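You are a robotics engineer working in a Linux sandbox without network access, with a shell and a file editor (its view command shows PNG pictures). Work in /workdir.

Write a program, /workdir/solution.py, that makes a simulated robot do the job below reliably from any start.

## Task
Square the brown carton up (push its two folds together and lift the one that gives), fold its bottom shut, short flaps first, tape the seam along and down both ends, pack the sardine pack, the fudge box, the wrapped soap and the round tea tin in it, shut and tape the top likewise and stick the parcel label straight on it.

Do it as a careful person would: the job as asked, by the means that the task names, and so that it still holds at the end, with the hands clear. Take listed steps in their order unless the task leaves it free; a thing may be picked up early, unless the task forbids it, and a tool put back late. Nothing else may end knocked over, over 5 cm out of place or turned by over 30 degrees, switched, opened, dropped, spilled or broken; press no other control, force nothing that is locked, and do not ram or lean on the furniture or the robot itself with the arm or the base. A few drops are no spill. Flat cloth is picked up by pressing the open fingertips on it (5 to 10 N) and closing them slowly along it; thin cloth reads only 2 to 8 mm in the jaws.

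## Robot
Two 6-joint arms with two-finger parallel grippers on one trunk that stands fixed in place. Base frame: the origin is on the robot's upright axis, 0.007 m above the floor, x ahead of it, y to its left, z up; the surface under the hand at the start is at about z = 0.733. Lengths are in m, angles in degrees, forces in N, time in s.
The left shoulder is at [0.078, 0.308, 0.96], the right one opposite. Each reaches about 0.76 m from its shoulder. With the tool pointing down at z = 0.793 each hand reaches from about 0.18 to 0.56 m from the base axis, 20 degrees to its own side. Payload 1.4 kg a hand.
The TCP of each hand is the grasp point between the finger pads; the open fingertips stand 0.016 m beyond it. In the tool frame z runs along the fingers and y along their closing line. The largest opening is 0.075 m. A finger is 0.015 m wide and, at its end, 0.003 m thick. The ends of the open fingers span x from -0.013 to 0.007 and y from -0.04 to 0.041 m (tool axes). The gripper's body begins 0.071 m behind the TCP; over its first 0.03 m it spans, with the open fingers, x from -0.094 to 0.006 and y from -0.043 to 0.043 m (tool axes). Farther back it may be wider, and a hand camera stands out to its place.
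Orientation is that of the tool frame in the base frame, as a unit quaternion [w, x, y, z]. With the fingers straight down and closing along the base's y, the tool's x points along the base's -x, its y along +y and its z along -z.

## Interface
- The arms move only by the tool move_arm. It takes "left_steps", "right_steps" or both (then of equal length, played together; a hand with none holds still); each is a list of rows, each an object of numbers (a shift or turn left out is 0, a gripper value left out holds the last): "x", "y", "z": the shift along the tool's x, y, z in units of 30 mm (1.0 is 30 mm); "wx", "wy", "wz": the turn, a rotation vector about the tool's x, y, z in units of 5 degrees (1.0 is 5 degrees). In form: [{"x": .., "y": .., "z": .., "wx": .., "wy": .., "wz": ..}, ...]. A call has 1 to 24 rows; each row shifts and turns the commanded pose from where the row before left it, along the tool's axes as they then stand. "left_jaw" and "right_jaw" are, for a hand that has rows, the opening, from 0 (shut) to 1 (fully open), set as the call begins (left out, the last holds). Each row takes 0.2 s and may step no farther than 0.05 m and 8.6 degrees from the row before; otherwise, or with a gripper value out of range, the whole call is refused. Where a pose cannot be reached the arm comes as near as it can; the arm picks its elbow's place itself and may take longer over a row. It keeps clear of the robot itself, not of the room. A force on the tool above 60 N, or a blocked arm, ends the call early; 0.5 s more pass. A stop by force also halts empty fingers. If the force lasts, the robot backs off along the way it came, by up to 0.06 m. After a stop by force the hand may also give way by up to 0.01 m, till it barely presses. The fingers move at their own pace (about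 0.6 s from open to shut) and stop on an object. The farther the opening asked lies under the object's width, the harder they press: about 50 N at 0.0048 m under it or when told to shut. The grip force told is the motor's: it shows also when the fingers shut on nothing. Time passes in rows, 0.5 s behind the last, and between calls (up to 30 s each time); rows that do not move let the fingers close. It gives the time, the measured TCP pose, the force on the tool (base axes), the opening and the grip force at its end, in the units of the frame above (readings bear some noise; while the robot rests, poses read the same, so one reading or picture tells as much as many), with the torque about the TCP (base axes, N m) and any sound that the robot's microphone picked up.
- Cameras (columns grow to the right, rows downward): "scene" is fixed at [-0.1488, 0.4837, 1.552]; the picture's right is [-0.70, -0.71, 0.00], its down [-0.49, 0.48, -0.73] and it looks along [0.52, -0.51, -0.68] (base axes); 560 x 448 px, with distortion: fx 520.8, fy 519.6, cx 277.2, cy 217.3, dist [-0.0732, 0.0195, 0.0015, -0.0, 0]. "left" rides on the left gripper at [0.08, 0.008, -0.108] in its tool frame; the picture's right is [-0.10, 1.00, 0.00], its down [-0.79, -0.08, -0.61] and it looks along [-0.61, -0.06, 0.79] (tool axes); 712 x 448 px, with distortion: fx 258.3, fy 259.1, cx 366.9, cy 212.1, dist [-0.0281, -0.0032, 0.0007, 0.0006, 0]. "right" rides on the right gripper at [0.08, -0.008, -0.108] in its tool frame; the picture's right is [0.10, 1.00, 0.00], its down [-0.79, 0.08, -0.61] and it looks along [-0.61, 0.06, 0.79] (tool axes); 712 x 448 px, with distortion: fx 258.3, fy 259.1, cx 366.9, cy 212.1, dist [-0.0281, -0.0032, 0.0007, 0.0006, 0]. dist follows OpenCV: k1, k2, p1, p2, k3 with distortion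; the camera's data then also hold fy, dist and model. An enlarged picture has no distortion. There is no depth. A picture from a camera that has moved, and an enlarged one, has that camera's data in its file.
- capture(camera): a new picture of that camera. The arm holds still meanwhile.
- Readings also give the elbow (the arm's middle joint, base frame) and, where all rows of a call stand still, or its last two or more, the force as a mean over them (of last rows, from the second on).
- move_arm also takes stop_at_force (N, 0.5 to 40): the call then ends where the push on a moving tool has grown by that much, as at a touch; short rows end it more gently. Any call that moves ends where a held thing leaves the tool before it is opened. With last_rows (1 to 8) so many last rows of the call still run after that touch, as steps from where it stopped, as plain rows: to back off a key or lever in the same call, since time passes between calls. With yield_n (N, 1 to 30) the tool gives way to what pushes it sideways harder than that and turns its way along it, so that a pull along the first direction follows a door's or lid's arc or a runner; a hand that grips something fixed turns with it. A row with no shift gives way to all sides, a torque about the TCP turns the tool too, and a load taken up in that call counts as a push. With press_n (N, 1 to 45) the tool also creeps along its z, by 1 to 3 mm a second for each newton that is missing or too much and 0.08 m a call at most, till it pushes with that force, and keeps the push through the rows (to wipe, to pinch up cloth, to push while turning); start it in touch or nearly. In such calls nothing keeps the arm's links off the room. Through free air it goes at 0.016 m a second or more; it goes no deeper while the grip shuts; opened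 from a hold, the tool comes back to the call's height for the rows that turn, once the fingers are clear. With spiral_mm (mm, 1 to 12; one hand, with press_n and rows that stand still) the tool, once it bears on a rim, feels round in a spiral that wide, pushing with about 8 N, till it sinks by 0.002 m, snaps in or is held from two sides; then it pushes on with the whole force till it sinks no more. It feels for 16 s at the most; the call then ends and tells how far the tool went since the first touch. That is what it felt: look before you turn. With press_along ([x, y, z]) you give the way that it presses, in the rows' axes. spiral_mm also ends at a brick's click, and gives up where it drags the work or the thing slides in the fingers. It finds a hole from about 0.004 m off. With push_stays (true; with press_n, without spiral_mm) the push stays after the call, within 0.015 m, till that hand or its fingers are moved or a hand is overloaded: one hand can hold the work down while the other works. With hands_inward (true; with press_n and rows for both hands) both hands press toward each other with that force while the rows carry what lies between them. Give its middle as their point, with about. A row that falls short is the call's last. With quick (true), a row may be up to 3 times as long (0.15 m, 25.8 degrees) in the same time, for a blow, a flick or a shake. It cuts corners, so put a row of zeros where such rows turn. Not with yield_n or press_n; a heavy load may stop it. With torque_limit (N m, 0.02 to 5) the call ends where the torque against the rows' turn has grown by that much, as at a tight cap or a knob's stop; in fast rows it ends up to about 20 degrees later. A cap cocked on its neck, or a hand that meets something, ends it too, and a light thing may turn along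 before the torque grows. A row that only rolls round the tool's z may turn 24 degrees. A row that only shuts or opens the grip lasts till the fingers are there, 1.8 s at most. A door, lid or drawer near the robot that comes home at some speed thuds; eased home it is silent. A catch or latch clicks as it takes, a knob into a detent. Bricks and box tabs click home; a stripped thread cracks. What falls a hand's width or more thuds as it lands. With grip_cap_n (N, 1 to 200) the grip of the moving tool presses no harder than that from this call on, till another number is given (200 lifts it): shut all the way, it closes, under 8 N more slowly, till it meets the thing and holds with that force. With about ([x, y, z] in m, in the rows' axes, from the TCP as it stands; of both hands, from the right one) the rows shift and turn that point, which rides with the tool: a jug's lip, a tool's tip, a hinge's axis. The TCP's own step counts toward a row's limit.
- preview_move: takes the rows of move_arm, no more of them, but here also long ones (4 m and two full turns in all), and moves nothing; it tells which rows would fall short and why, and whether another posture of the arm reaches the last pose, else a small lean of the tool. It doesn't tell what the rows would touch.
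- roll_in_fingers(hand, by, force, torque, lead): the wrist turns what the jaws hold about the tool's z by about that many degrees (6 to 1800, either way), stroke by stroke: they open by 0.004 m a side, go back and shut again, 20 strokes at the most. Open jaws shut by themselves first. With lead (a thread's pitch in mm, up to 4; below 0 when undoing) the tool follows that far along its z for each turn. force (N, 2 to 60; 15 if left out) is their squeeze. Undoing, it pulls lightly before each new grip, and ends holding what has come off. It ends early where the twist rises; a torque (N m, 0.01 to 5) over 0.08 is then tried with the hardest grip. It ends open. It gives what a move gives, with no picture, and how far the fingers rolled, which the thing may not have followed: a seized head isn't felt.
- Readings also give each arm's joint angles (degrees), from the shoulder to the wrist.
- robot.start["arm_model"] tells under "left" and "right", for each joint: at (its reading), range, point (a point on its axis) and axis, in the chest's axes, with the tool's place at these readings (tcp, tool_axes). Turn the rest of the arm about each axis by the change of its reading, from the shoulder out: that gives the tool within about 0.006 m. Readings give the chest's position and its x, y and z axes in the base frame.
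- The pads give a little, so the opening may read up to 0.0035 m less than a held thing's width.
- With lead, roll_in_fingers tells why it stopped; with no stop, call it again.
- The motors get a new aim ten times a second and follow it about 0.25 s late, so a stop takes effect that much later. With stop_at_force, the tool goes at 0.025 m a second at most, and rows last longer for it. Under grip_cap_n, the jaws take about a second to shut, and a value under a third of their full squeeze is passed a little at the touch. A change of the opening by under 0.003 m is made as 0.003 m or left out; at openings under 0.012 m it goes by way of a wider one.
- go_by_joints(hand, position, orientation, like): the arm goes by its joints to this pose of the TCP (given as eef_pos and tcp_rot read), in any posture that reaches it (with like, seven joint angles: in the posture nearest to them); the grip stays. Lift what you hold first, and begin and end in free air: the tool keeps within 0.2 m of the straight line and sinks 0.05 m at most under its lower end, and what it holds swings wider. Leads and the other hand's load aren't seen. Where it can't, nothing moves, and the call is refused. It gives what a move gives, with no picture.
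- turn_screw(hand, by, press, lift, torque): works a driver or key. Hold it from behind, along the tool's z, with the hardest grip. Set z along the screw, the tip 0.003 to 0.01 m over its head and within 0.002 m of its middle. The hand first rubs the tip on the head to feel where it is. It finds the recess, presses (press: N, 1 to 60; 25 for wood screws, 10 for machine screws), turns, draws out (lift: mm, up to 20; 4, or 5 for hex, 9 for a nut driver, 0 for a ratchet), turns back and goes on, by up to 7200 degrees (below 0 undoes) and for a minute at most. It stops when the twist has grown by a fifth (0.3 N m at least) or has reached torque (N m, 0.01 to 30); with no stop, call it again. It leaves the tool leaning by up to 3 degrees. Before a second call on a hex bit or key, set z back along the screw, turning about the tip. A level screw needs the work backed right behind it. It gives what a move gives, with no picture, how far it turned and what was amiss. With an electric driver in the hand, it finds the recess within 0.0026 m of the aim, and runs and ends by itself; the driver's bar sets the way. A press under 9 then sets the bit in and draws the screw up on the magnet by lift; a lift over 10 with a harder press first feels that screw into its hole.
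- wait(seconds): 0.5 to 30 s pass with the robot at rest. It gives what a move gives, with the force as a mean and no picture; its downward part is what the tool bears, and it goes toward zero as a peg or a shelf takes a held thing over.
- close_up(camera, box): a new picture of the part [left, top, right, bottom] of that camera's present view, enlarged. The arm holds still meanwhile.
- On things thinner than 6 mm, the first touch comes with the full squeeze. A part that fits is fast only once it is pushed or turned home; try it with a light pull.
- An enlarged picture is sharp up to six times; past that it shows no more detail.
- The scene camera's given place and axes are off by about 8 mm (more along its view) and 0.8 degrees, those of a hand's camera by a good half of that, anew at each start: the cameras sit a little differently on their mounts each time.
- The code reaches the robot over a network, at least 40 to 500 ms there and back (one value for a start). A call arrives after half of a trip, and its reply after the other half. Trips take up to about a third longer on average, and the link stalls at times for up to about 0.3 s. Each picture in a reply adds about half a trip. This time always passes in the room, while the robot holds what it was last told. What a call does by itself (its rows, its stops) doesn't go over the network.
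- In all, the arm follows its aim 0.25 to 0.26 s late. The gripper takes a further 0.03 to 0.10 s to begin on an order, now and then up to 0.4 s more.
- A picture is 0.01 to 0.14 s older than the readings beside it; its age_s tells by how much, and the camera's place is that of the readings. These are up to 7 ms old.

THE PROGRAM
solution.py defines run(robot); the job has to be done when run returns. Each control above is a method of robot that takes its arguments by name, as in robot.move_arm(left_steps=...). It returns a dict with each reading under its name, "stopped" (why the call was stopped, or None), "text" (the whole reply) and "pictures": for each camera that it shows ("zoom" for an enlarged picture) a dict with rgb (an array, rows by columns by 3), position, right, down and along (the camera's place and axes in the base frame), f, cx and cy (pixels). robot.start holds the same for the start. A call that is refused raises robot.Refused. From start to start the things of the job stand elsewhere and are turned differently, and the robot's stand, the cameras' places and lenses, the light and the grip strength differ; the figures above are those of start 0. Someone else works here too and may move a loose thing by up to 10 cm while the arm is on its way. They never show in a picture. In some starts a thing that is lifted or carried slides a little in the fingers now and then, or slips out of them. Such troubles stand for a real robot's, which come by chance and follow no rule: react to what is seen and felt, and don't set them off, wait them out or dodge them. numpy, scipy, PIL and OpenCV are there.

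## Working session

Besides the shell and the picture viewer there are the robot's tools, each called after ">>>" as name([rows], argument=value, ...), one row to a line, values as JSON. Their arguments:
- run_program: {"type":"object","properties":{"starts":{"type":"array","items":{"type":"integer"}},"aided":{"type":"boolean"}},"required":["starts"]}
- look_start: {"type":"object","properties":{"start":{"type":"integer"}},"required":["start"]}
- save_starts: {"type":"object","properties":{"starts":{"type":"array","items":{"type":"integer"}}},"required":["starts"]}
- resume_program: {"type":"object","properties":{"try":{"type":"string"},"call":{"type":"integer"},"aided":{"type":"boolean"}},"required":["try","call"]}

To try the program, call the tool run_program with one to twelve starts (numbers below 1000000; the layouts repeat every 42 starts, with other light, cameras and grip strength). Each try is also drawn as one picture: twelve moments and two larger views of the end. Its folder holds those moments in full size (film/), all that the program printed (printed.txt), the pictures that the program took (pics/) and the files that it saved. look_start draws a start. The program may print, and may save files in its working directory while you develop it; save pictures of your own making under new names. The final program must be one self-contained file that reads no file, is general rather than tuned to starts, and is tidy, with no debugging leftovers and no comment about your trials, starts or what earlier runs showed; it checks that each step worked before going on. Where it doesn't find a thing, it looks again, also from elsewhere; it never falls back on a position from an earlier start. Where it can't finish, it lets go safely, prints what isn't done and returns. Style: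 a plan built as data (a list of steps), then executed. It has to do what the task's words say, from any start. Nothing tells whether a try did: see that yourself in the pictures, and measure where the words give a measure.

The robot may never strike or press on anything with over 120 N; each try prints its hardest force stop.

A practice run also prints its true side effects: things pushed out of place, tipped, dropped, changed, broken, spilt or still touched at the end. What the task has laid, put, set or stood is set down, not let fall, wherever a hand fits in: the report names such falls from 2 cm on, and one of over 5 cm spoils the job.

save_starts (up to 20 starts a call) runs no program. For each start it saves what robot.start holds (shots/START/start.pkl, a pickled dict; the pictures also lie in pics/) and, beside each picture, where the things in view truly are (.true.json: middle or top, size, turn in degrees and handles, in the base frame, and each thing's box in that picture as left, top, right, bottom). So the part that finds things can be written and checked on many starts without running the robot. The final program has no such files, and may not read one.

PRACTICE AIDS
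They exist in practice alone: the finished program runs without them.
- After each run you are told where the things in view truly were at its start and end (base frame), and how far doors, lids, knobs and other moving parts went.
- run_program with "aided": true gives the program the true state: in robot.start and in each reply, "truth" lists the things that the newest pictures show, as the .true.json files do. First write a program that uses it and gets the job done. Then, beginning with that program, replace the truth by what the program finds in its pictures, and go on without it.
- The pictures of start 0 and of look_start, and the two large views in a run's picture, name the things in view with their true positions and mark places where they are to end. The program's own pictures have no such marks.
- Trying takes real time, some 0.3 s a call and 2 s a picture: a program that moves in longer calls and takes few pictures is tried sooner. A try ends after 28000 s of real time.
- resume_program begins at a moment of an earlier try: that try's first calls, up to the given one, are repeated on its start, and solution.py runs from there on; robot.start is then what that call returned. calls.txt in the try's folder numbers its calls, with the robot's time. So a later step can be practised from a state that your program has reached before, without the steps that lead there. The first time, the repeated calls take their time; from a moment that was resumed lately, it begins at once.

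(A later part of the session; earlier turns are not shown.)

```bash
cd /workdir; ls; wc -l p/*.py; cat p/taper.py
```

```text
L.sh
build.py
dev_solution.py
dry.py
g.sh
l.sh
mk.sh
ov.py
p
pic.py
pics
runs
s.py
sh.py
shots
snap
solution.py
src
start0
sub.py
t
tile.py
top.py
v
   143 p/arms.py
   235 p/closer.py
   401 p/former.py
   119 p/geometry.py
   183 p/handler.py
    85 p/harness.py
   115 p/job.py
   128 p/labeller.py
   115 p/models.py
   180 p/mover.py
    98 p/packer.py
   202 p/planner.py
   244 p/rig.py
   250 p/sight.py
   137 p/survey.py
   174 p/taper.py
    19 p/trace_dev.py
   100 p/turner.py
  2928 total
from turner import *

# ---------------------------------------------------------------- taping

# The roller's way: along the seam and above it, the gun's backward lean, and the push along the seam and upward.
# It goes lightly round the edges, where a push would make it jump.
END = LENGTH / 2 + CARD / 2 + ROLLER
TAPE_WAY = np.array([(-END - 0.05, -0.03, 12, 0, 0), (-END - 0.004, -0.068, 12, 0, 0), (-END, -0.068, 12, 6.2, 0), (-END, -0.009, 12, 6.2, 0),
                     (-END, -0.007, 12, 1, 0), (-END + 0.002, 0.015, 14, 0.5, 0), (-END + 0.028, ROLLER + 0.002, 16, 0.5, 0),
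                     (-END + 0.028, ROLLER, 16, 0.7, -6), (0.01, ROLLER, 16, 0.7, -6), (END - 0.045, ROLLER, -25, 0.7, -6),
                     (END - 0.025, ROLLER, -30, 0, -6), (END - 0.025, ROLLER, -30, 0, -1), (END + 0.002, 0.012, -40, 0, 0),
                     (END + 0.002, -0.016, -45, 0, 0), (END, -0.016, -45, -6, 0), (END, -0.068, -45, -6, 0), (END + 0.004, -0.068, -45, 0, 0),
                     (END + 0.045, -0.066, -31, 0, 0)])

# The way's stretches: from which row to which, and how often the tape is heard to pay out on them if it sticks all along.
UP_WALL, FIRST_HALF, SECOND_HALF, DOWN_WALL, CUT = (0, 3, 3), (3, 8, 7), (8, 10, 5), (10, 15, 3), (15, 17, 0)
HANDOVER = SECOND_HALF[0]


def gun_poses(S, way):
    return S @ pose(way[:, :1] * X + way[:, 1:2] * Z, rot(Y, -way[:, 2]) @ axes(Y, -Z))


def gun_grips(for_taping):
    """Tool poses on the gun's handle, and what each costs. For taping, the hand's camera has to be over the roll."""
    tilt, ahead = (grid(range(14, 30, 3), [1]) if for_taping else grid(range(-5, 36, 5), (1, -1))).T
    return pose(-0.004 * Z, rot(Y, -tilt) @ axes(-Z, ahead[:, None] * X)), ((tilt - 20) / (9 if for_taping else 40)) ** 2


class Taper(Turner):
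    """Tapes a seam with the gun in the right hand, while the left one holds the carton."""

    def gun_places(self, steps):
        """Level frames for the gun, shifted and turned about its roll from where it belongs, and what each costs for lack of room."""
        gun = self.home["tape gun"]
        roll = apply(gun.pose, ROLL)
        places = pose(roll + steps * [1, 1, 0], rot(Z, steps[:, 2])) @ pose(-roll)
        return places @ gun.pose @ GUN_HOLD, self.crowding(places, shape("tape gun", gun), self.solids("tape gun"), 0.03, 0.03)

    def take_gun(self):
        """Take the gun in a grip that reaches all along the seam. If the wrist cannot do so where it lies, lay it more handily first."""
        grips, prefer = gun_grips(True)
        stages = [Stage(gun @ GUN_HOLD @ grips @ turn(Y, slid), 0, ()) for gun in gun_poses(seam_frame(self.carton), TAPE_WAY) for slid in (-3, 3)]
        prefer = prefer + np.minimum(2 * self.rate("right", stages, stay=0), DOABLE)
        errand = Errand("tape gun", grips, prefer - prefer.min())
        if self.pick_plan("right", errand)[0] > FAIR:
            steps = grid(np.arange(-0.12, 0.05, 0.02), np.arange(0, 0.13, 0.02), range(-10, 51, 10))
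            goals, costs = self.gun_places(steps)
            costs += self.rate("right", [Stage(goals @ grips[prefer.argmin()], OPEN, self.solids("tape gun"))], stay=0) + np.linalg.norm(steps / [0.15, 0.15, 90], axis=1)
            best = np.argsort(costs)[:20]
            aside = Errand("tape gun", *gun_grips(False), goals[best], costs[best] - costs.min())
            self.put(self.take(aside, ["right"]), aside)
        self.take(errand, ["right"])

    def return_gun(self, attempt):
        """Lay the gun back where it belongs; by way of another grip, if the wrist cannot do so with this one."""
        steps = grid(np.arange(-0.12, 0.05, 0.01), np.arange(-0.02, 0.13, 0.01), range(-15, 51, 5))
        goals, costs = self.gun_places(steps)
        amiss = np.linalg.norm(steps / [0.028, 0.028, 17], axis=1)
        near = Errand("tape gun", *gun_grips(False), goals, costs - costs.min() + np.minimum(amiss, 1) ** 2 + 2 * (amiss > 1) + 0.1 * amiss)
        if self.load["right"].name:
            self.check_held("right")
            self.put("right", near)
            self.close_look("right", "tape gun")
        for again in (True, False):
            far, turned = gap(*(gun.pose @ pose(GUN_MIDDLE) for gun in (self.things["tape gun"], self.home["tape gun"])))
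            log("   gun is off by", mm(far), turned)  #D
            if far < 0.035 and turned < 21:
                return
            if again:
                home = near._replace(goals=goals[amiss < 1], costs=amiss[amiss < 1] ** 2)
                self.put(self.take(home, ["right"]), home)
                self.close_look("right", "tape gun")
        raise Failed("the tape gun is not back in its place")

    def tape_plan(self, carton, end, grip):
        """The right hand's way with the gun, and the left hand's two holds: first on both long flaps, then beside the seam.

        Both fingertips have to bear, as one alone would dig into the card."""
        S, solids = seam_frame(carton), self.solids("carton", "tape gun")
        shut = shape("carton", bent(carton, {(wall, end): 90 for wall in WALLS}))
        guns = gun_poses(S, TAPE_WAY)
        held = balls_round(shape("tape gun", Thing(pose())), grip)
        way = self.choose("right", [Stage(gun @ grip, 0.022, solids, held=held) for gun in guns], stay=0)
        bulk = [solid._replace(half=np.add(solid.half, 0.012 * bool(solid.colour))) for solid in shape("tape gun", Thing(pose()))]
        passing = [(moved(gun, bulk), q) for gun, q in zip(guns, self.arms["right"].inverse(way.poses)[0])]
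        along, tilt, flip = grid((0.065, 0.08), range(-10, 61, 5), (0, 180)).T
        first = S @ tip_at(np.outer(along, X), rot(Y, 180 + tilt) @ rot(Z, flip))
        spots = np.repeat(grid((0.06, 0.03, 0, -0.03), [-0.068], [0]), len(ANY_TURN), 0)
        second = tip_on(apply(S, spots), np.tile(ANY_TURN, (4, 1, 1)), Z)
        holds, aslant = [], 2 * (1 + second[:, 2, 2]) ** 2 + 8 * second[:, 2, 1] ** 2
        for poses, opening, moments, prefer in ((first, OPEN, passing[HANDOVER:HANDOVER + 1], ((tilt - 25) / 40) ** 2 + 10 * (along - 0.065)),
                                                (second, 0, passing[HANDOVER:], aslant + ((spots[:, 0] + 0.03) / 0.05) ** 2)):
            stages = [Stage(pose((0.03 + 0.6 * opening) * Z) @ poses, opening, solids + moments[0][0], other=moments[0][1])]
            holds.append(self.choose("left", stages + [Stage(poses, opening, solids + gun, shut, other=q) for gun, q in moments], prefer))
        return way, *holds

    def set_for_taping(self, attempt, end):
        """Set the carton so that the gun gets all along its seam. If the gun is in the hand already, it is put back for this only at need."""
        def cost(carton, grip=GUN_HOLD @ gun_grips(True)[0][2]):
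            return max(0, np.dot([choice.cost for choice in self.tape_plan(carton, end, grip)], [3, 1, 1]) - 2)

        if self.load["right"].name:
            if cost(self.watch(free=["left"]), inv(self.load["right"].thing.pose)) < 2 * FAIR:
                return
            self.return_gun(0)
        self.set_handy(attempt, TAPING, further_cost=cost)

    def roll(self, S, way):
        """Run the roller through these rows of its way. Where it presses, it follows the card as that yields, and is held back if it runs ahead."""
        grip, plane = inv(self.load["right"].thing.pose), S[:3, :3:2]
        for start, goal in zip(way, way[1:]):
            for step in np.linspace(start, goal, int(np.linalg.norm((goal - start)[:2]) / 0.017) + 2)[1:]:
                gun, push, inward = gun_poses(S, step[None])[0], plane @ step[3:], plane @ np.sign(np.trunc(step[3:] / 3))
                sunk = np.clip((self.point("right") - gun[:3, 3]) @ inward, -0.006, 0.014) if self.push["right"] @ inward > 3 else 0.006
                onward = plane @ np.sign(np.trunc((goal - start)[:2] / 0.01)) * inward.any()
                gun = pose(sunk * inward + 0.8 * min(0, self.lag("right") @ onward) * onward) @ gun
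                heard = len(self.sounds)  #D
                self.creep({"right": gun @ grip}, 0.004, 2, 4, {"right": unit(push)}, speed=0.04, push={"right": push})
                log("     roll", mm(step[:2]), mm(apply(inv(S), self.point("right"))), (self.effort("right") @ S[:3, :3]).round(), self.sounds[heard:].replace("heard: ", ""))  #D
                if self.opening("right") < 0.012:
                    raise Failed("the tape gun slipped out of the jaws")
                if np.linalg.norm(self.lag("right")) > 0.022:
                    raise Failed("the tape gun's roller left its way")

    def lay_tape(self, S, *stretches):
        """Roll along stretches, and to and fro over each, more firmly, if too little tape paid out. Gives whether it stuck all along."""
        stuck = True
        for first, last, pieces in stretches:
            way, self.sounds = TAPE_WAY[first:last + 1], ""
            self.roll(S, way)
            log("   rips", self.sounds.count("rip"), "of", pieces)  #D
            if self.sounds.count("rip") < pieces:
                firm, self.sounds = way[np.abs(way[:, 3:] - way[-1, 3:]).max(1) < 1] * [1, 1, 1, 1.25, 1.4], ""
                back = np.where(np.abs(firm[:, 3:4]) < 1, [1, 1, 1, -1, 1], 1) * firm
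                self.roll(S, [*back[::-1], *firm])
                log("   again", self.sounds.count("rip"))  #D
                stuck &= self.sounds.count("rip") >= 2 * pieces - 3
        return stuck

    def tape(self, attempt, end):
        """Press the long flaps shut, and lay tape up one end of the carton, along the seam and down the other end."""
        self.shut.discard(end)
        if not self.load["right"].name:
            self.take_gun()
        for _ in range(2):
            way, first, second = self.tape_plan(self.watch(free=["left"]), end, inv(self.load["right"].thing.pose))
            log("   tape", why(way, first, second))  #D
            self.come_to([way, first], (None, OPEN))
            self.check_held("right")
        self.move({"left": pose(0.035 * Z) @ first.poses[1]}, 0.05)
        self.creep({"left": first.poses[1]}, 0.005, 2, loose={"left": Z}, speed=GENTLY, push={"left": -20 * Z})
        carton = self.watch(bent(self.carton, {(wall, end): 90 for wall in WALLS}), free=())
        if flap_angles(carton, LONG, end).min() < 78:
            raise Failed("the long flaps did not go down")
        S, self.things["carton"] = seam_frame(carton), bent(carton, {(wall, end): 90 for wall in WALLS})
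        self.shut.add(end)
        self.load["right"] = self.load["right"]._replace(point=self.load["right"].thing.pose[:3, 3])
        stuck = self.lay_tape(S, UP_WALL, FIRST_HALF)
        self.ease(*SIDES, right=-6 * Z)
        self.move({"left": first.poses[0]}, 0.05)
        second = self.tape_plan(self.watch(free=()), end, inv(self.load["right"].thing.pose))[2]
        log("   second", why(second))  #D
        self.come_to([second])
        self.creep({"left": second.poses[1]}, 0.004, 2, loose={"left": Z}, speed=0.035)
        self.move({"left": second.poses[1]}, rest=3, push={"left": (0.7 * len(self.packed) - 20) * Z})
        S = seam_frame(self.watch(free=()))
        stuck &= self.lay_tape(S, SECOND_HALF, DOWN_WALL, CUT)
        self.load["right"] = self.load["right"]._replace(point=TIP)
        self.lift_off("left")
        log("   lifted off", mm(self.lag("left")), self.effort("left").round())  #D
        self.lookout("left", S[:3, 3], 0.5, 0.45)
        if not stuck:
            raise Failed("the tape did not stick all along")
```

```bash
cd /workdir; cat p/job.py; cat mk.sh; cat build.py; cat s.py; cat g.sh
```

```text
from labeller import *

# ---------------------------------------------------------------- the plan


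class Job(Labeller):
    """Carries out the steps, and gets over mishaps."""

    def carefully(self, action, *arguments):
        """Do something that may fail without ending the job."""
        try:
            action(*arguments)
        except Failed as failure:
            print(f"  And {failure}.")
            log("  AND", failure)  #D

    def set_down(self):
        """If the hands carry the carton, lower it onto the table."""
        carriers = [side for side in SIDES if self.load[side].weight and not self.load[side].name]
        if carriers:
            landed = resting(self.carton, self.table)
            down, self.things["carton"] = landed.pose @ inv(self.carton.pose), landed
            self.load.update({side: Load() for side in carriers})
            self.move({side: down @ self.hand(side) for side in carriers}, 0.04, push=self.push)

    def draw_back(self, side):
        """Let go of all but what the hand is meant to carry, and raise it a little."""
        load = self.load[side] = self.load[side]._replace(point=TIP)
        if load.name in SQUEEZE and self.opening(side) < 0.012:
            fallen = stances(load.name, self.table)[0]._replace(form=load.thing.form)
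            self.things[load.name] = fallen._replace(pose=ground(self.hand(side) @ load.thing.pose, 0) @ fallen.pose)
            self.load[side] = Load()
        self.ease(side)
        if not load.name and 0.001 < self.opening(side) < 0.07:
            self.grip(side, max(0.04, self.opening(side) + 0.015))
        self.move({side: self.drawn_back(side, self.hand(side), 0.05)}, 0.08)

    def recover(self):
        """After a mishap: free both hands, take them away, and see how the carton stands."""
        self.carefully(self.wait, 2)
        self.carefully(self.set_down)
        for side in sorted(SIDES, key=lambda side: not self.load[side].name):
            self.carefully(self.draw_back, side)
        if self.home:
            for side in SIDES + SIDES[:1]:
                self.carefully(self.step_back, side)
            self.carefully(self.find_carton)

    def put_away(self, side):
        """Set down what the hand still holds."""
        load = self.load[side]
        if load.name == "tape gun":
            self.return_gun(0)
        elif load.name == "label":
            self.lay_label(0)
        elif load.name:
            good = load.thing._replace(pose=ground(self.hand(side), self.table) @ load.grip @ load.thing.pose)
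            self.put(side, self.setting_down(load.name, good))
        self.step_back(side)

    def carry_out(self, plan):
        """Gives the steps that could not be done."""
        n, failures = 0, [0] * len(plan)
        n = peek("start") or 0  #D
        while n < len(plan) and max(failures) < TRIES:
            step = plan[n]
            try:
                self.review()
                step.action(self, failures[n], *step.arguments)
                n += 1
                if peek("checkpoint", self, n, step.action.__name__): return []  #D
            except Failed as failure:
                print(f"Could not {step.what}: {failure}.")
                if peek("failed", self, n, step.action.__name__, failure): return []  #D
                failures[n] += 1
                self.recover()
                n -= step.back * (failures[n] < TRIES)
        for side in SIDES if self.home else ():
            self.carefully(self.put_away, side)
        return plan[n:]


# A step is passed over if its result holds already. When it fails, the work goes on so many steps further back.
Step = namedtuple("Step", "what action arguments back", defaults=((), 0))
TRIES = 4

PLAN = [
    Step("find the things", Job.calibrate),
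    Step("lay the flat carton handy", Job.lay_handy),
    Step("open the carton and stand it up", Job.open_up, back=1),
    Step("square the carton", Job.square, back=1),
    Step("crease the short bottom flaps", Job.crease_short, ["bottom"]),
    Step("fold the short bottom flaps", Job.fold_short, ["bottom"], back=1),
    Step("fold the long bottom flaps", Job.fold_long, ["bottom"], back=1),
    Step("set the carton handy for taping", Job.set_for_taping, ["bottom"]),
    Step("tape the bottom", Job.tape, ["bottom"], back=1),
    Step("put the tape gun back", Job.return_gun),
    Step("turn the carton over", Job.turn_over),
    *[Step(f"pack the {name}", Job.pack, [name]) for name in GOODS],
    Step("set the carton handy for folding", Job.set_handy),
    Step("crease the short top flaps", Job.crease_short, ["top"], back=1),
    Step("fold the short top flaps", Job.fold_short, ["top"], back=2),
    Step("fold the long top flaps", Job.fold_long, ["top"], back=3),
    Step("set the carton handy for taping", Job.set_for_taping, ["top"]),
    Step("tape the top", Job.tape, ["top"], back=1),
    Step("put the tape gun back", Job.return_gun),
    Step("take the label", Job.take_label),
    Step("lay the label on the carton", Job.lay_label, back=1),
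    Step("press the label down", Job.press_label),
]


def run(robot):
    left = Job(robot).carry_out(PLAN)
    print("Not done: " + "; ".join(step.what for step in left) + "." if left else "The parcel is packed, taped and labelled.")
#!/bin/bash
# mk.sh [stop index] [most failures] : write the dev stub as solution.py (modules are frozen in a snapshot so that p/ may be edited during a run)
S=/workdir/snap/$(date +%s); mkdir -p $S; cp /workdir/p/*.py $S
cat > /workdir/solution.py <<F
import os; os.environ['OPENBLAS_NUM_THREADS']='1'
import sys; sys.path.insert(0,'$S')
from job import *
import harness
def run(robot):
    harness.H.stop,harness.H.most=${1:-99},${2:-99}
    j,i=harness.begin(Job,robot)
    try: log('LEFT',[s.what for s in j.carry_out(PLAN)][:1])
    except Exception: log('CRASH',harness.traceback.format_exc()[-900:])
F
# build.py [out] : join the modules into one self-contained file
import re,sys
ORDER='geometry arms sight models rig planner survey handler mover former closer turner taper packer labeller job'.split()
HEAD='''"""Forms a carton, tapes its bottom, packs four goods in it, tapes its top and labels it.

PLAN, at the end of the file, lists the steps. Each step looks afresh, works out postures that both arms can take,
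acts, and checks its result. Things are found by fitting their shapes to the edges in the three cameras' pictures.
Poses are 4 x 4 matrices in the base frame; lengths are in m, forces in N, and angles in degrees, but for joints and nudges.
"""

'''
parts=[]
for m in ORDER:
    L=[l for l in open(f'/workdir/p/{m}.py').read().split('\n') if not l.rstrip().endswith('#D') and not re.match(r'from (%s) import \*'%'|'.join(ORDER),l)]
    parts.append('\n'.join(L).strip('\n'))
s=HEAD+re.sub(r'(import \w+)\n\n\n+',r'\1\n\n','\n\n\n'.join(parts))+'\n'
assert not re.search(r'\b(log|peek|why|mm)\(',s.replace('np.log(','').replace('math.log(','')),re.findall(r'.*\b(?:log|peek|why|mm)\(.*',s)
compile(s,'solution','exec'); open(sys.argv[1] if len(sys.argv)>1 else '/workdir/solution.py','w').write(s); print(len(s.split('\n')),'lines',max(map(len,s.split('\n'))),'wide')
# s.py [run] : compact summary of a multi-start run
import sys,glob,re
N=sys.argv[1] if len(sys.argv)>1 else sorted(glob.glob('/workdir/runs/*'))[-1].split('/')[-1][:3]
for R in sorted(glob.glob(f'/workdir/runs/{N}*'),key=lambda r:int(r.split('start')[-1])):
    out=[];steps=[];last=''
    for l in open(R+'/log.txt'):
        l=re.sub(r'\s+',' ',l).strip(); w=l.split()
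        if len(w)>2 and w[1]=='STEP': steps.append(f'{w[2]}@{w[0]}'); last=' '.join(w[3:])
        elif re.search(r'FAILED|AND |CRASH|HEARD| call |Error|^File',l): out.append('   '+l.replace('call move_arm None','').replace('call move_arm','')[:170])
    print('==',R.split('_')[-1],' '.join(steps[-int(sys.argv[2]) if len(sys.argv)>2 else -3:]),last); print(*out[:14],sep='\n',end='\n' if out else '')
#!/bin/bash
# g.sh RUN START FROM TO : compact log lines of calls FROM..TO
awk -v a=$3 -v b=$4 '$1>=a && $1<=b' /workdir/runs/$1_start$2/log.txt | sed 's/ top \[-*[01] -*[01] -*[01] -*[01]\]//; s/ bot \[-*[01] -*[01] -*[01] -*[01]\]//; s/ pitch -*[01]\b//; s/-0\b\([^.]\)/0\1/g; s/   */ /g; s/ roll 0//; s/ roll -*180//; s/ bot \[90 90 90 90\]//; s/ pack\b//; s/ box\b//; s/wrapped //; s/tea //; s/ \[\(-*[01] \)\{8\}-*[01]\]//; s/seen carton/see/' | cut -c1-${W:-190}
```

```bash
cd /workdir; cat p/rig.py; cat p/harness.py
```

```text
from models import *

# ---------------------------------------------------------------- driving the robot

CAMERAS = SIDES + ("scene",)
OPEN, GENTLY = 0.075, 0.025

# The whole trim holds that of each arm, and then the scene camera's nudge.
ARM_SPREAD = np.repeat([0.009, 0.04, 0.0045, 0.007, 0.0025, 0.007], 3)
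TRIM_SPREAD = np.r_[ARM_SPREAD, ARM_SPREAD, 0.008, 0.008, 0.014, [0.014] * 3]
TRIM_OF = {"left": slice(0, 18), "right": slice(18, 36), "scene": slice(36, 42)}

# What a hand carries, in the tool frame: balls that cover it, its weight and where that acts, and the point that it works with;
# then its name, the thing itself, and the tool's pose in its level frame.
Load = namedtuple("Load", "balls weight middle point name thing grip", defaults=(np.zeros((0, 4)), 0.0, TIP, TIP, None, None, None))
Shot = namedtuple("Shot", "camera picture joints openings")


class Failed(Exception):
    """Something did not go as it should; the step may be tried again."""


def trimmed_eye(shot, trim):
    own = trim[..., TRIM_OF[shot.camera]]
    if shot.camera == "scene":
        return pose(shot.picture["position"], axes(shot.picture["along"], shot.picture["right"])) @ nudge(own)
    arm = Arm(shot.camera, own)
    return arm.forward(shot.joints[shot.camera] + arm.offsets) @ arm.mount


def trim_effect(shot, trim):
    """How each value of the trim nudges the shot's camera."""
    return offset(trimmed_eye(shot, trim), trimmed_eye(shot, trim + 1e-4 * np.eye(len(trim)))).T / 1e-4


class Rig:
    """The robot with true poses in and out: it makes up for joint offsets, friction and softness."""

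    def __init__(self, robot):
        self.robot, self.reply, self.sounds = robot, robot.start, ""
        self.scene = robot.start["pictures"]["scene"]
        self.set_trim(0 * TRIM_SPREAD, np.diag(TRIM_SPREAD ** 2))
        self.greys = {camera: [] for camera in CAMERAS}
        self.load = {side: Load() for side in SIDES}
        self.friction = {side: FRICTION for side in SIDES}
        self.sent, self.aim, self.drag, self.bias, self.push = {}, {}, {}, {}, {}
        self.restart(*SIDES)

    def set_trim(self, trim, doubt):
        self.trim, self.trim_doubt = trim, doubt
        self.arms = {side: Arm(side, trim[TRIM_OF[side]]) for side in SIDES}

    def restart(self, *sides):
        """Take the measured poses as the commanded ones, as the robot does after a stop."""
        for side in sides:
            self.sent[side], self.aim[side] = self.reading(side), self.joints(side)
            self.drag[side], self.bias[side], self.push[side] = np.zeros(6), np.zeros(6), np.zeros(3)

    def regain(self, side):
        """Command a hand to where it is, since its command isn't known after a row that fell short."""
        here = self.reply
        self.restart(side)
        self.call("go_by_joints", hand=side, position=here[side + "_eef_pos"], orientation=here[side + "_tcp_rot"], like=here[side + "_joint angles"])

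    def call(self, control, **arguments):
        try:
            reply = getattr(self.robot, control)(**arguments)
        except self.robot.Refused as refusal:
            raise Failed(f"{control} was refused: {refusal}") from refusal
        peek("call", self, control, reply)  #D
        if "left_eef_pos" in reply:
            self.reply = reply
        self.sounds += " ".join(line for line in reply["text"].split("\n") if "heard" in line)
        return reply

    def reading(self, side):
        return pose(self.reply[side + "_eef_pos"], Rotation.from_quat(np.roll(self.reply[side + "_tcp_rot"], -1)).as_matrix())

    def joints(self, side):
        return AS_READ[side].inverse(self.reading(side))[0] + self.arms[side].offsets

    def hand(self, side):
        return self.arms[side].forward(self.joints(side))

    def point(self, side):
        """Where the fingertips, or the working point of what they hold, are."""
        return apply(self.hand(side), self.load[side].point)

    def lag(self, side):
        """From the working point to where it should be."""
        return apply(self.arms[side].forward(self.aim[side]), self.load[side].point) - self.point(side)

    def opening(self, side):
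        return self.reply[side + "_grip_width"]

    def is_empty(self, side):
        """Whether the jaws stand open or shut, with nothing that they are meant to hold."""
        return not (0.0005 < self.opening(side) < 0.015 or self.load[side].name or self.load[side].weight)

    def give(self, side, q, force):
        """How far the joints yield under the hand's load and this push."""
        load = self.load[side]
        torque = np.einsum("...ij,...i", self.arms[side].jacobian(q, load.point), force) + load.weight * self.arms[side].jacobian(q, load.middle)[..., 2, :]
        return torque / STIFFNESS

    def rubbing(self, side, q):
        """How far friction holds the joints back, going the way they last went."""
        return self.drag[side] * self.friction[side] * [1, 1 + 0.8 * max(math.sin(q[1]), -0.3), 1, 1, 1, 1]

    def effort(self, side):
        """The force that the working point exerts, as the joints' yielding shows it."""
        q = self.joints(side)
        strain = AS_READ[side].inverse(self.sent[side])[0] + self.arms[side].offsets - q - self.give(side, q, np.zeros(3)) - self.rubbing(side, q)
        return np.linalg.lstsq(self.arms[side].jacobian(q, self.load[side].point).T / (STIFFNESS * FRICTION)[:, None], strain / FRICTION, rcond=None)[0]

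    def leads(self, side, path, forces):
        """By how much the command must run ahead of each joint vector, against friction and softness."""
        at, drags = self.joints(side), []
        for q in path + 0.2 * (self.give(side, path, forces) - self.give(side, path, self.push[side])):
            moving = 1 - np.exp(-((q - at) / 0.004) ** 2)
            self.drag[side] = self.drag[side] + moving * (np.sign(q - at) - self.drag[side])
            at = at + moving * (q - at)
            drags.append(self.rubbing(side, q))
        return np.array(drags) + self.bias[side] - self.arms[side].offsets + self.give(side, path, forces)

    def learn_friction(self, side):
        """After a move through free air: joints that fell short have more friction than was thought."""
        short = np.clip((self.aim[side] - self.joints(side)) * self.drag[side] ** 3, -0.015, 0.015)
        self.friction[side] = np.clip(self.friction[side] + 0.2 * short, 0.3 * FRICTION, 2.5 * FRICTION)

    def play(self, paths, push=None, jaws=None, **options):
        """Take the arms through joint vectors, one a row, while their pushes change to the given ones."""
        commands = {}
        for side, path in paths.items():
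            forces = np.linspace(self.push[side], (push or {}).get(side, np.zeros(3)), len(path) + 1)[1:]
            wanted = admissible(side, path + self.leads(side, path, forces), max(self.opening(side), (jaws or {}).get(side, 0)))
            commands[side] = np.vstack([AS_READ[side].inverse(self.sent[side])[0], wanted])
            self.aim[side], self.push[side] = path[-1], forces[-1]
        steps = [gap(P[:-1], P[1:]) for side, Q in commands.items() for P in [AS_READ[side].forward(Q)]]
        parts = np.max([np.maximum(far / 0.046, turned / 8) for far, turned in steps], 0).astype(int) + 1
        poses = {side: AS_READ[side].forward(np.concatenate([np.linspace(a, b, n + 1)[1:] for a, b, n in zip(Q, Q[1:], parts)]))
                 for side, Q in commands.items()}
        options.update({side + "_jaw": float(np.clip(width / OPEN, 0, 1)) for side, width in (jaws or {}).items()})
        for first in range(0, parts.sum(), 24):
            for side, P in poses.items():
                P = np.array([self.sent[side], *P[first:first + 24]])
                rows = offset(P[:-1], P[1:]) / np.repeat([0.03, math.radians(5)], 3)
                options[side + "_steps"] = [dict(zip(("x", "y", "z", "wx", "wy", "wz"), row)) for row in rows.tolist()]
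            reply = self.call("move_arm", **options)
            self.sent.update({side: P[first:first + 24][-1] for side, P in poses.items()})
            log("     strain", {k: (mm(gap(self.sent[k], self.reading(k))[0]), round(gap(self.sent[k], self.reading(k))[1])) for k in poses}, parts.sum()) if max(gap(self.sent[k], self.reading(k))[0] for k in poses) > 0.1 else None  #D
            if any(f"{side} hand): the held thing left" in (reply["stopped"] or "") and self.is_empty(side) for side in SIDES):
                done = sum(np.linalg.norm(path - self.joints(side), axis=1) for side, path in paths.items()).argmin()
                self.sent = {side: self.reading(side) for side in SIDES}
                return self.play({side: paths.get(side, np.array([self.aim[side]] * len(parts)))[done:] for side in SIDES}, self.push)
            if reply["stopped"]:
                self.restart(*SIDES)
                raise Failed(reply["stopped"])
            if "out of reach" in reply["text"]:
                self.restart(*paths)
                for side in paths:
                    self.regain(side)
                raise Failed("a pose was out of reach")
        for side in paths:
            if np.linalg.norm(self.lag(side)) > 0.055:
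                log("   lag", mm(self.lag(side)), self.effort(side).round())  #D
                raise Failed(f"the {side} hand was held up")

    def move(self, goals, speed=0.12, rest=0, **options):
        """Move hands in straight lines to a pose each, or through equally many."""
        ways = {side: np.array([self.arms[side].forward(self.aim[side]), *np.reshape(goal, (-1, 4, 4))]) for side, goal in goals.items()}
        steps = [gap(P[:-1], P[1:]) for P in ways.values()]
        parts = np.max([np.maximum(far, turned / 250) / (0.2 * speed) for far, turned in steps], 0).astype(int) + 1
        paths = {}
        for side, P in ways.items():
            poses = np.concatenate([blend(A, B, np.linspace(0, 1, n + 1)[1:]) for A, B, n in zip(P, P[1:], parts)] + [P[-1:]] * rest)
            paths[side], margin = self.arms[side].inverse(poses)
            if margin.min() < -8:
                raise Failed(f"the {side} arm cannot go that way")
        self.play(paths, **options)

    def creep(self, goals, within=0.003, tries=3, most=12.0, loose=None, **options):
        """Move, then make up for what the hands lack, but not along the loose ways or beyond a force. True if they got there."""
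        for left in range(tries)[::-1]:
            self.move(goals, **options)
            goals, lacks = {side: self.arms[side].forward(self.aim[side]) for side in goals}, {}
            for side, goal in goals.items():
                ways = np.reshape((loose or {}).get(side, []), (-1, 3))
                goal = pose(-ways.T @ ways @ self.lag(side)) @ goal
                far, turned = gap(goal @ pose(self.load[side].point), self.hand(side) @ pose(self.load[side].point))
                if max(far, 0.0012 * turned) > within:
                    lacks[side] = np.clip(self.arms[side].inverse(goal)[0] - self.joints(side), -0.15, 0.15)
            if not lacks:
                return True
            for side, lack in lacks.items() if left else ():
                strain = np.linalg.norm(self.effort(side) - self.push[side]) / most
                kept = np.median([0 * lack, self.bias[side], self.bias[side] + lack], 0)
                self.bias[side] = np.where(lack * self.drag[side] > 0, self.bias[side] + lack, kept) / max(1, strain)
        return False

    def ease(self, *sides, **push):
        """Let hands stay where they are, with no strain left in the arms but the pushes given."""
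        self.bias.update({side: np.zeros(6) for side in sides})
        self.play({side: np.array([self.joints(side)] * 3) for side in sides}, push)

    def lift_off(self, side):
        """Take fingertips off what they press on: backwards, as they may have dug in, and up."""
        self.ease(side)
        self.move({side: pose(np.outer([0.004, 0.03], Z)) @ self.hand(side) @ pose(-0.02 * Z)}, 0.05)

    def grip(self, side, width, force=200):
        """Set the jaws and give the opening that they come to. Opening leaves the cap on their force as it is."""
        cap = {} if width else {"grip_cap_n": force}
        for _ in range(1 if force > 50 else 8):
            before = self.opening(side)
            self.play({side: np.array([self.aim[side]] * (4 if force > 50 else 10))}, self.push, {side: width}, **cap)
            if abs(self.opening(side) - before) < 0.001:
                break
        return self.opening(side)

    def wait(self, seconds):
        self.call("wait", seconds=seconds)

    def snapshot(self, camera, picture):
        return Shot(camera, picture, {side: self.joints(side) - self.arms[side].offsets for side in SIDES}, {side: self.opening(side) for side in SIDES})

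    def shoot(self, camera, around=None):
        """A new picture; the scene camera's is enlarged to the points given."""
        if around is not None and camera == "scene":
            size = np.array(self.scene["rgb"].shape[1::-1])
            local = apply(inv(trimmed_eye(self.snapshot(camera, self.scene), self.trim)), around)
            pixels = local[:, :2] / local[:, 2:] * self.scene["f"] + [self.scene["cx"], self.scene["cy"]]
            half = size * np.clip((0.5 * np.ptp(pixels, axis=0) + 25) / size, 0.1, 0.5).max()
            middle = np.clip((pixels.min(0) + pixels.max(0)) / 2, half, size - half)
            box = np.r_[middle - half, middle + half].astype(int).tolist()
            return self.snapshot(camera, self.call("close_up", camera=camera, box=box)["pictures"]["zoom"])
        return self.snapshot(camera, self.call("capture", camera=camera)["pictures"][camera])

    def view(self, shot):
        effect, camera = trim_effect(shot, self.trim), shot.camera
        play = np.repeat([0.0004, 0.0004] if camera == "scene" else np.multiply([0.0015, 0.005], 1 + np.linalg.norm(self.push[camera]) / 3), 3)
        lumps = [lump for side in SIDES for lump in self.arms[side].lumps(shot.joints[side] + self.arms[side].offsets, shot.openings[side], side == camera)]
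        return View(shot.picture, trimmed_eye(shot, self.trim), np.linalg.cholesky(effect @ self.trim_doubt @ effect.T + np.diag(play ** 2)),
                    lumps, np.median(self.greys[camera], 0) if self.greys[camera] else None)
"""development harness: logging, truth comparison, overlays, checkpoints for resume"""
import os,glob,pickle,time,json,traceback
import trace_dev
from models import *
from PIL import Image
TRUE={'tape gun':'blue tape gun','tea tin':'round tea tin','feeder':'parcel label','label':'parcel label','leaflet':'carton leaflet'}
class H: n=0; stop=99; fails=0; most=99; index=0; T={}; job=None; t0=time.time(); c0=time.process_time(); k=0; pics=True; shots=[]
def write(s):
    with open('log.txt','a') as f: print(H.n,s,file=f)
def note(r):
    for t in r.get('truth',[]): H.T[t['name'].replace('brown carton ','')]=dict(t,n=H.n)
def on_call(rig,name,r):
    H.n+=1; note(r)
    if 'left_eef_pos' in r and name not in('capture','close_up'):
        with open('read.txt','a') as f: print(H.n,*[f"{s[0]} {np.round(1000*np.array(r[s+'_eef_pos'])).astype(int).tolist()} q {np.round(np.delete(r[s+'_joint angles'],2)).astype(int).tolist()} F {np.round(r[s+'_contact_force']).astype(int).tolist()} w {1000*r[s+'_grip_width']:.1f} {r[s+'_gripper_force']:.0f}".replace(',','') for s in SIDES],file=f)
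    ex=[l[:150] for l in r['text'].split('\n') if l and not l.startswith(('time','stops so far','stopped in','left_','right_','chest','taken','heard')) and 'joints allow' not in l and 'times; it has' not in l]
    snd=[l[7:] for l in r['text'].split('\n') if l.startswith('heard')]
    if snd and 'rip' not in snd[0] and 'snap' not in snd[0]: log('  HEARD',snd)
    if (ex and name!='close_up') or r['stopped']: log('  call',name,r['stopped'],ex)
    for k,p in r.get('pictures',{}).items():
        with open(f'shot{H.n:03d}.pkl','wb') as f: pickle.dump(dict(pic=p,last={a:b for a,b in (r if 'left_eef_pos' in r else rig.reply).items() if a!='pictures'},T=H.T,trim=rig.trim),f)
def true_carton(T=None):
    T=T or H.T; ws=[(T[w+' wall']['n'],T[w+' wall']['now'] if w!='back' else 180-T[w+' wall']['now']) for w in ('left','right','back') if w+' wall' in T]
    if not ws: return None
    form=np.array([max(ws)[1]]+[T.get(f'{w} {e} flap',{'now':0})['now'] for w,e in HINGES[1:]]); A=[];B=[];n=[]
    for k,s in carton_plates(Thing(pose(),form)).items():
        name='brown carton' if k=='front' else k+' wall' if isinstance(k,str) else f'{k[0]} {k[1]} flap'
        if name in T: A.append(s.pose[:3,3]);B.append(T[name]['centre']);n.append(T[name]['n'])
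    m=np.array(n)>=sorted(n)[-3]; A=np.array(A)[m];B=np.array(B)[m]
    R=Rotation.align_vectors(B-B.mean(0),A-A.mean(0))[0].as_matrix()
    return Thing(pose(B.mean(0)-R@A.mean(0),R),form)
def true_thing(name):
    if name=='carton': return true_carton()
    t=H.T.get(TRUE.get(name,name))
    if t is None or name=='leaflet': return None
    T=pose(t['centre'],rot(Z,t['yaw']+90*(name in('feeder','label'))))
    return Thing(T@pose([.1405,-.0495,0]) if name=='tape gun' else T,[t['size'][0]/2/GOODS[name][1][0]] if name in GOODS else [])
def say_carton(c): B=c.pose; return (mm(B[:3,3]-[0,0,H.job.table]),'yaw',round(heading(B[:3,0])),'roll',round(math.degrees(math.atan2(B[2,1],B[2,2]))),'pitch',round(math.degrees(math.asin(B[2,0]))),'c',round(c.form[0]),'top',np.round(c.form[1:5]),'bot',np.round(c.form[5:]))
def truth(tag='',name='carton'):
    t=true_thing(name)
    if t is None: return log('   ',tag) if tag else None
    log('   ',tag,'TRUE',*(say_carton(t) if name=='carton' else (name,mm(t.pose[:3,3]-[0,0,H.job.table]),round(heading(t.pose[:3,0])),'tilt',H.T[TRUE.get(name,name)].get('tilt'))))
def draw(view,eye,solids):
    img=view.rgb.copy(); img[view.clear<0.5]=img[view.clear<0.5]*[1,1,0.8]+[0,0,35]
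    P,o,w,inner=outline(view,eye,solids,TRUNK[:1],0.008)
    for (u,v),i in zip(view.project(P,eye),inner): cv2.circle(img,(int(u*16),int(v*16)),12,(255,255,0) if i else (0,255,0),-1,cv2.LINE_AA,4)
    return img,len(P)
def on_fit(name,views,eyes,solids,score):
    if not H.pics: return
    I=[draw(v,e,solids) for v,e in zip(views,eyes)]
    if len(I)>3: I=sorted(I,key=lambda i:-i[1])[:3]
    h=max(i[0].shape[0] for i in I); img=np.hstack([np.pad(i[0],((0,h-i[0].shape[0]),(0,0),(0,0))) for i in I]); H.k+=1
    cv2.putText(img,f'{H.n} {name} {score:.2f}',(5,25),0,0.8,(255,255,255),2); Image.fromarray(img).save(f'o{H.n:03d}_{H.k:03d}_{name.replace(" ","")}.jpg',quality=90)
def on_seen(job,name,views,seen):
    on_fit(name,views,seen.fit.eyes,shape(name,seen.thing),seen.score); t=true_thing(name); s=seen.thing; e=()
    if t is not None:
        dy=wrap(heading(s.pose[:3,0])-heading(t.pose[:3,0]),180 if name in GOODS else 360)*(name!='tea tin')
        e=('ERR',mm(s.pose[:3,3]-t.pose[:3,3]),round(dy,1),np.round(np.array(s.form)-(t.form if name!='label' else 0),2 if name in GOODS else 0))
    log('  seen',name,'%.2f/%.2f'%(seen.score,seen.fit.match),seen.fit.count,*(say_carton(s) if name=='carton' else (mm(s.pose[:3,3]-[0,0,job.table]),round(heading(s.pose[:3,0])))),*e)
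def on_held(name,thing):
    t=H.T.get(TRUE.get(name,name))
    if t is None or H.n-t['n']>3: return ''
    if name!='tape gun': return 'ERR',mm(thing.pose[:3,3]-t['centre'])
    G=thing.pose; e=apply(G,[-.1405,.0495,0])-t['centre']; e2=apply(G,[-.234,.0326,0])-t.get('handles',[[0,0,0]])[0]
    return 'ERR',mm(e),'roller',mm(2.5*e-1.5*e2)
def key(r): return np.r_[r['time'],r['left_joint angles'],r['right_joint angles']]
def checkpoint(job,index,label=''):
    d={k:v for k,v in job.__dict__.items() if k!='robot'}; d['reply']={k:v for k,v in job.reply.items() if k!='pictures'}
    with open(f'ck{H.n:04d}.pkl','wb') as f: pickle.dump(key(job.reply),f); pickle.dump((d,index,H.n,H.T),f)
    log('STEP',index,label,'| sim',round(job.reply['time']),'wall',round(time.time()-H.t0),'cpu',round(time.process_time()-H.c0)); return index>=H.stop
def on_failed(job,n,label,failure):
    log('FAILED',label,failure,[f'{f.name}:{f.lineno}' for f in traceback.extract_tb(failure.__traceback__)[1:]]); H.fails+=1
    job.look(); truth('at failure'); return H.fails>=H.most
def restore(job):
    H.job=job; trace_dev.hooks.update(log=write,call=on_call,fit=on_fit,seen=on_seen,truth=truth,held=on_held,checkpoint=checkpoint,failed=on_failed,start=lambda:H.index); r=job.robot.start; index=0; name=''
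    if r['time']>0:
        fs=sorted(glob.glob('/workdir/runs/*_'+os.getcwd().split('_')[-1]+'/ck????.pkl'))[::-1]
        e=[np.abs(pickle.load(open(f,'rb'))-key(r)).sum() for f in fs]; name=fs[int(np.argmin(e))],min(e)
        with open(name[0],'rb') as f: pickle.load(f); d,index,H.n,H.T=pickle.load(f)
        job.__dict__.update(dict(dict(shut=set(),packed={}),**d))
    note(r); log('begin',time.strftime('%X'),name); H.index=index; return index
def begin(cls,robot):
    if robot.start['time']>0: job=cls.__new__(cls); job.robot=robot
    else: job=cls(robot)
    return job,restore(job)
```

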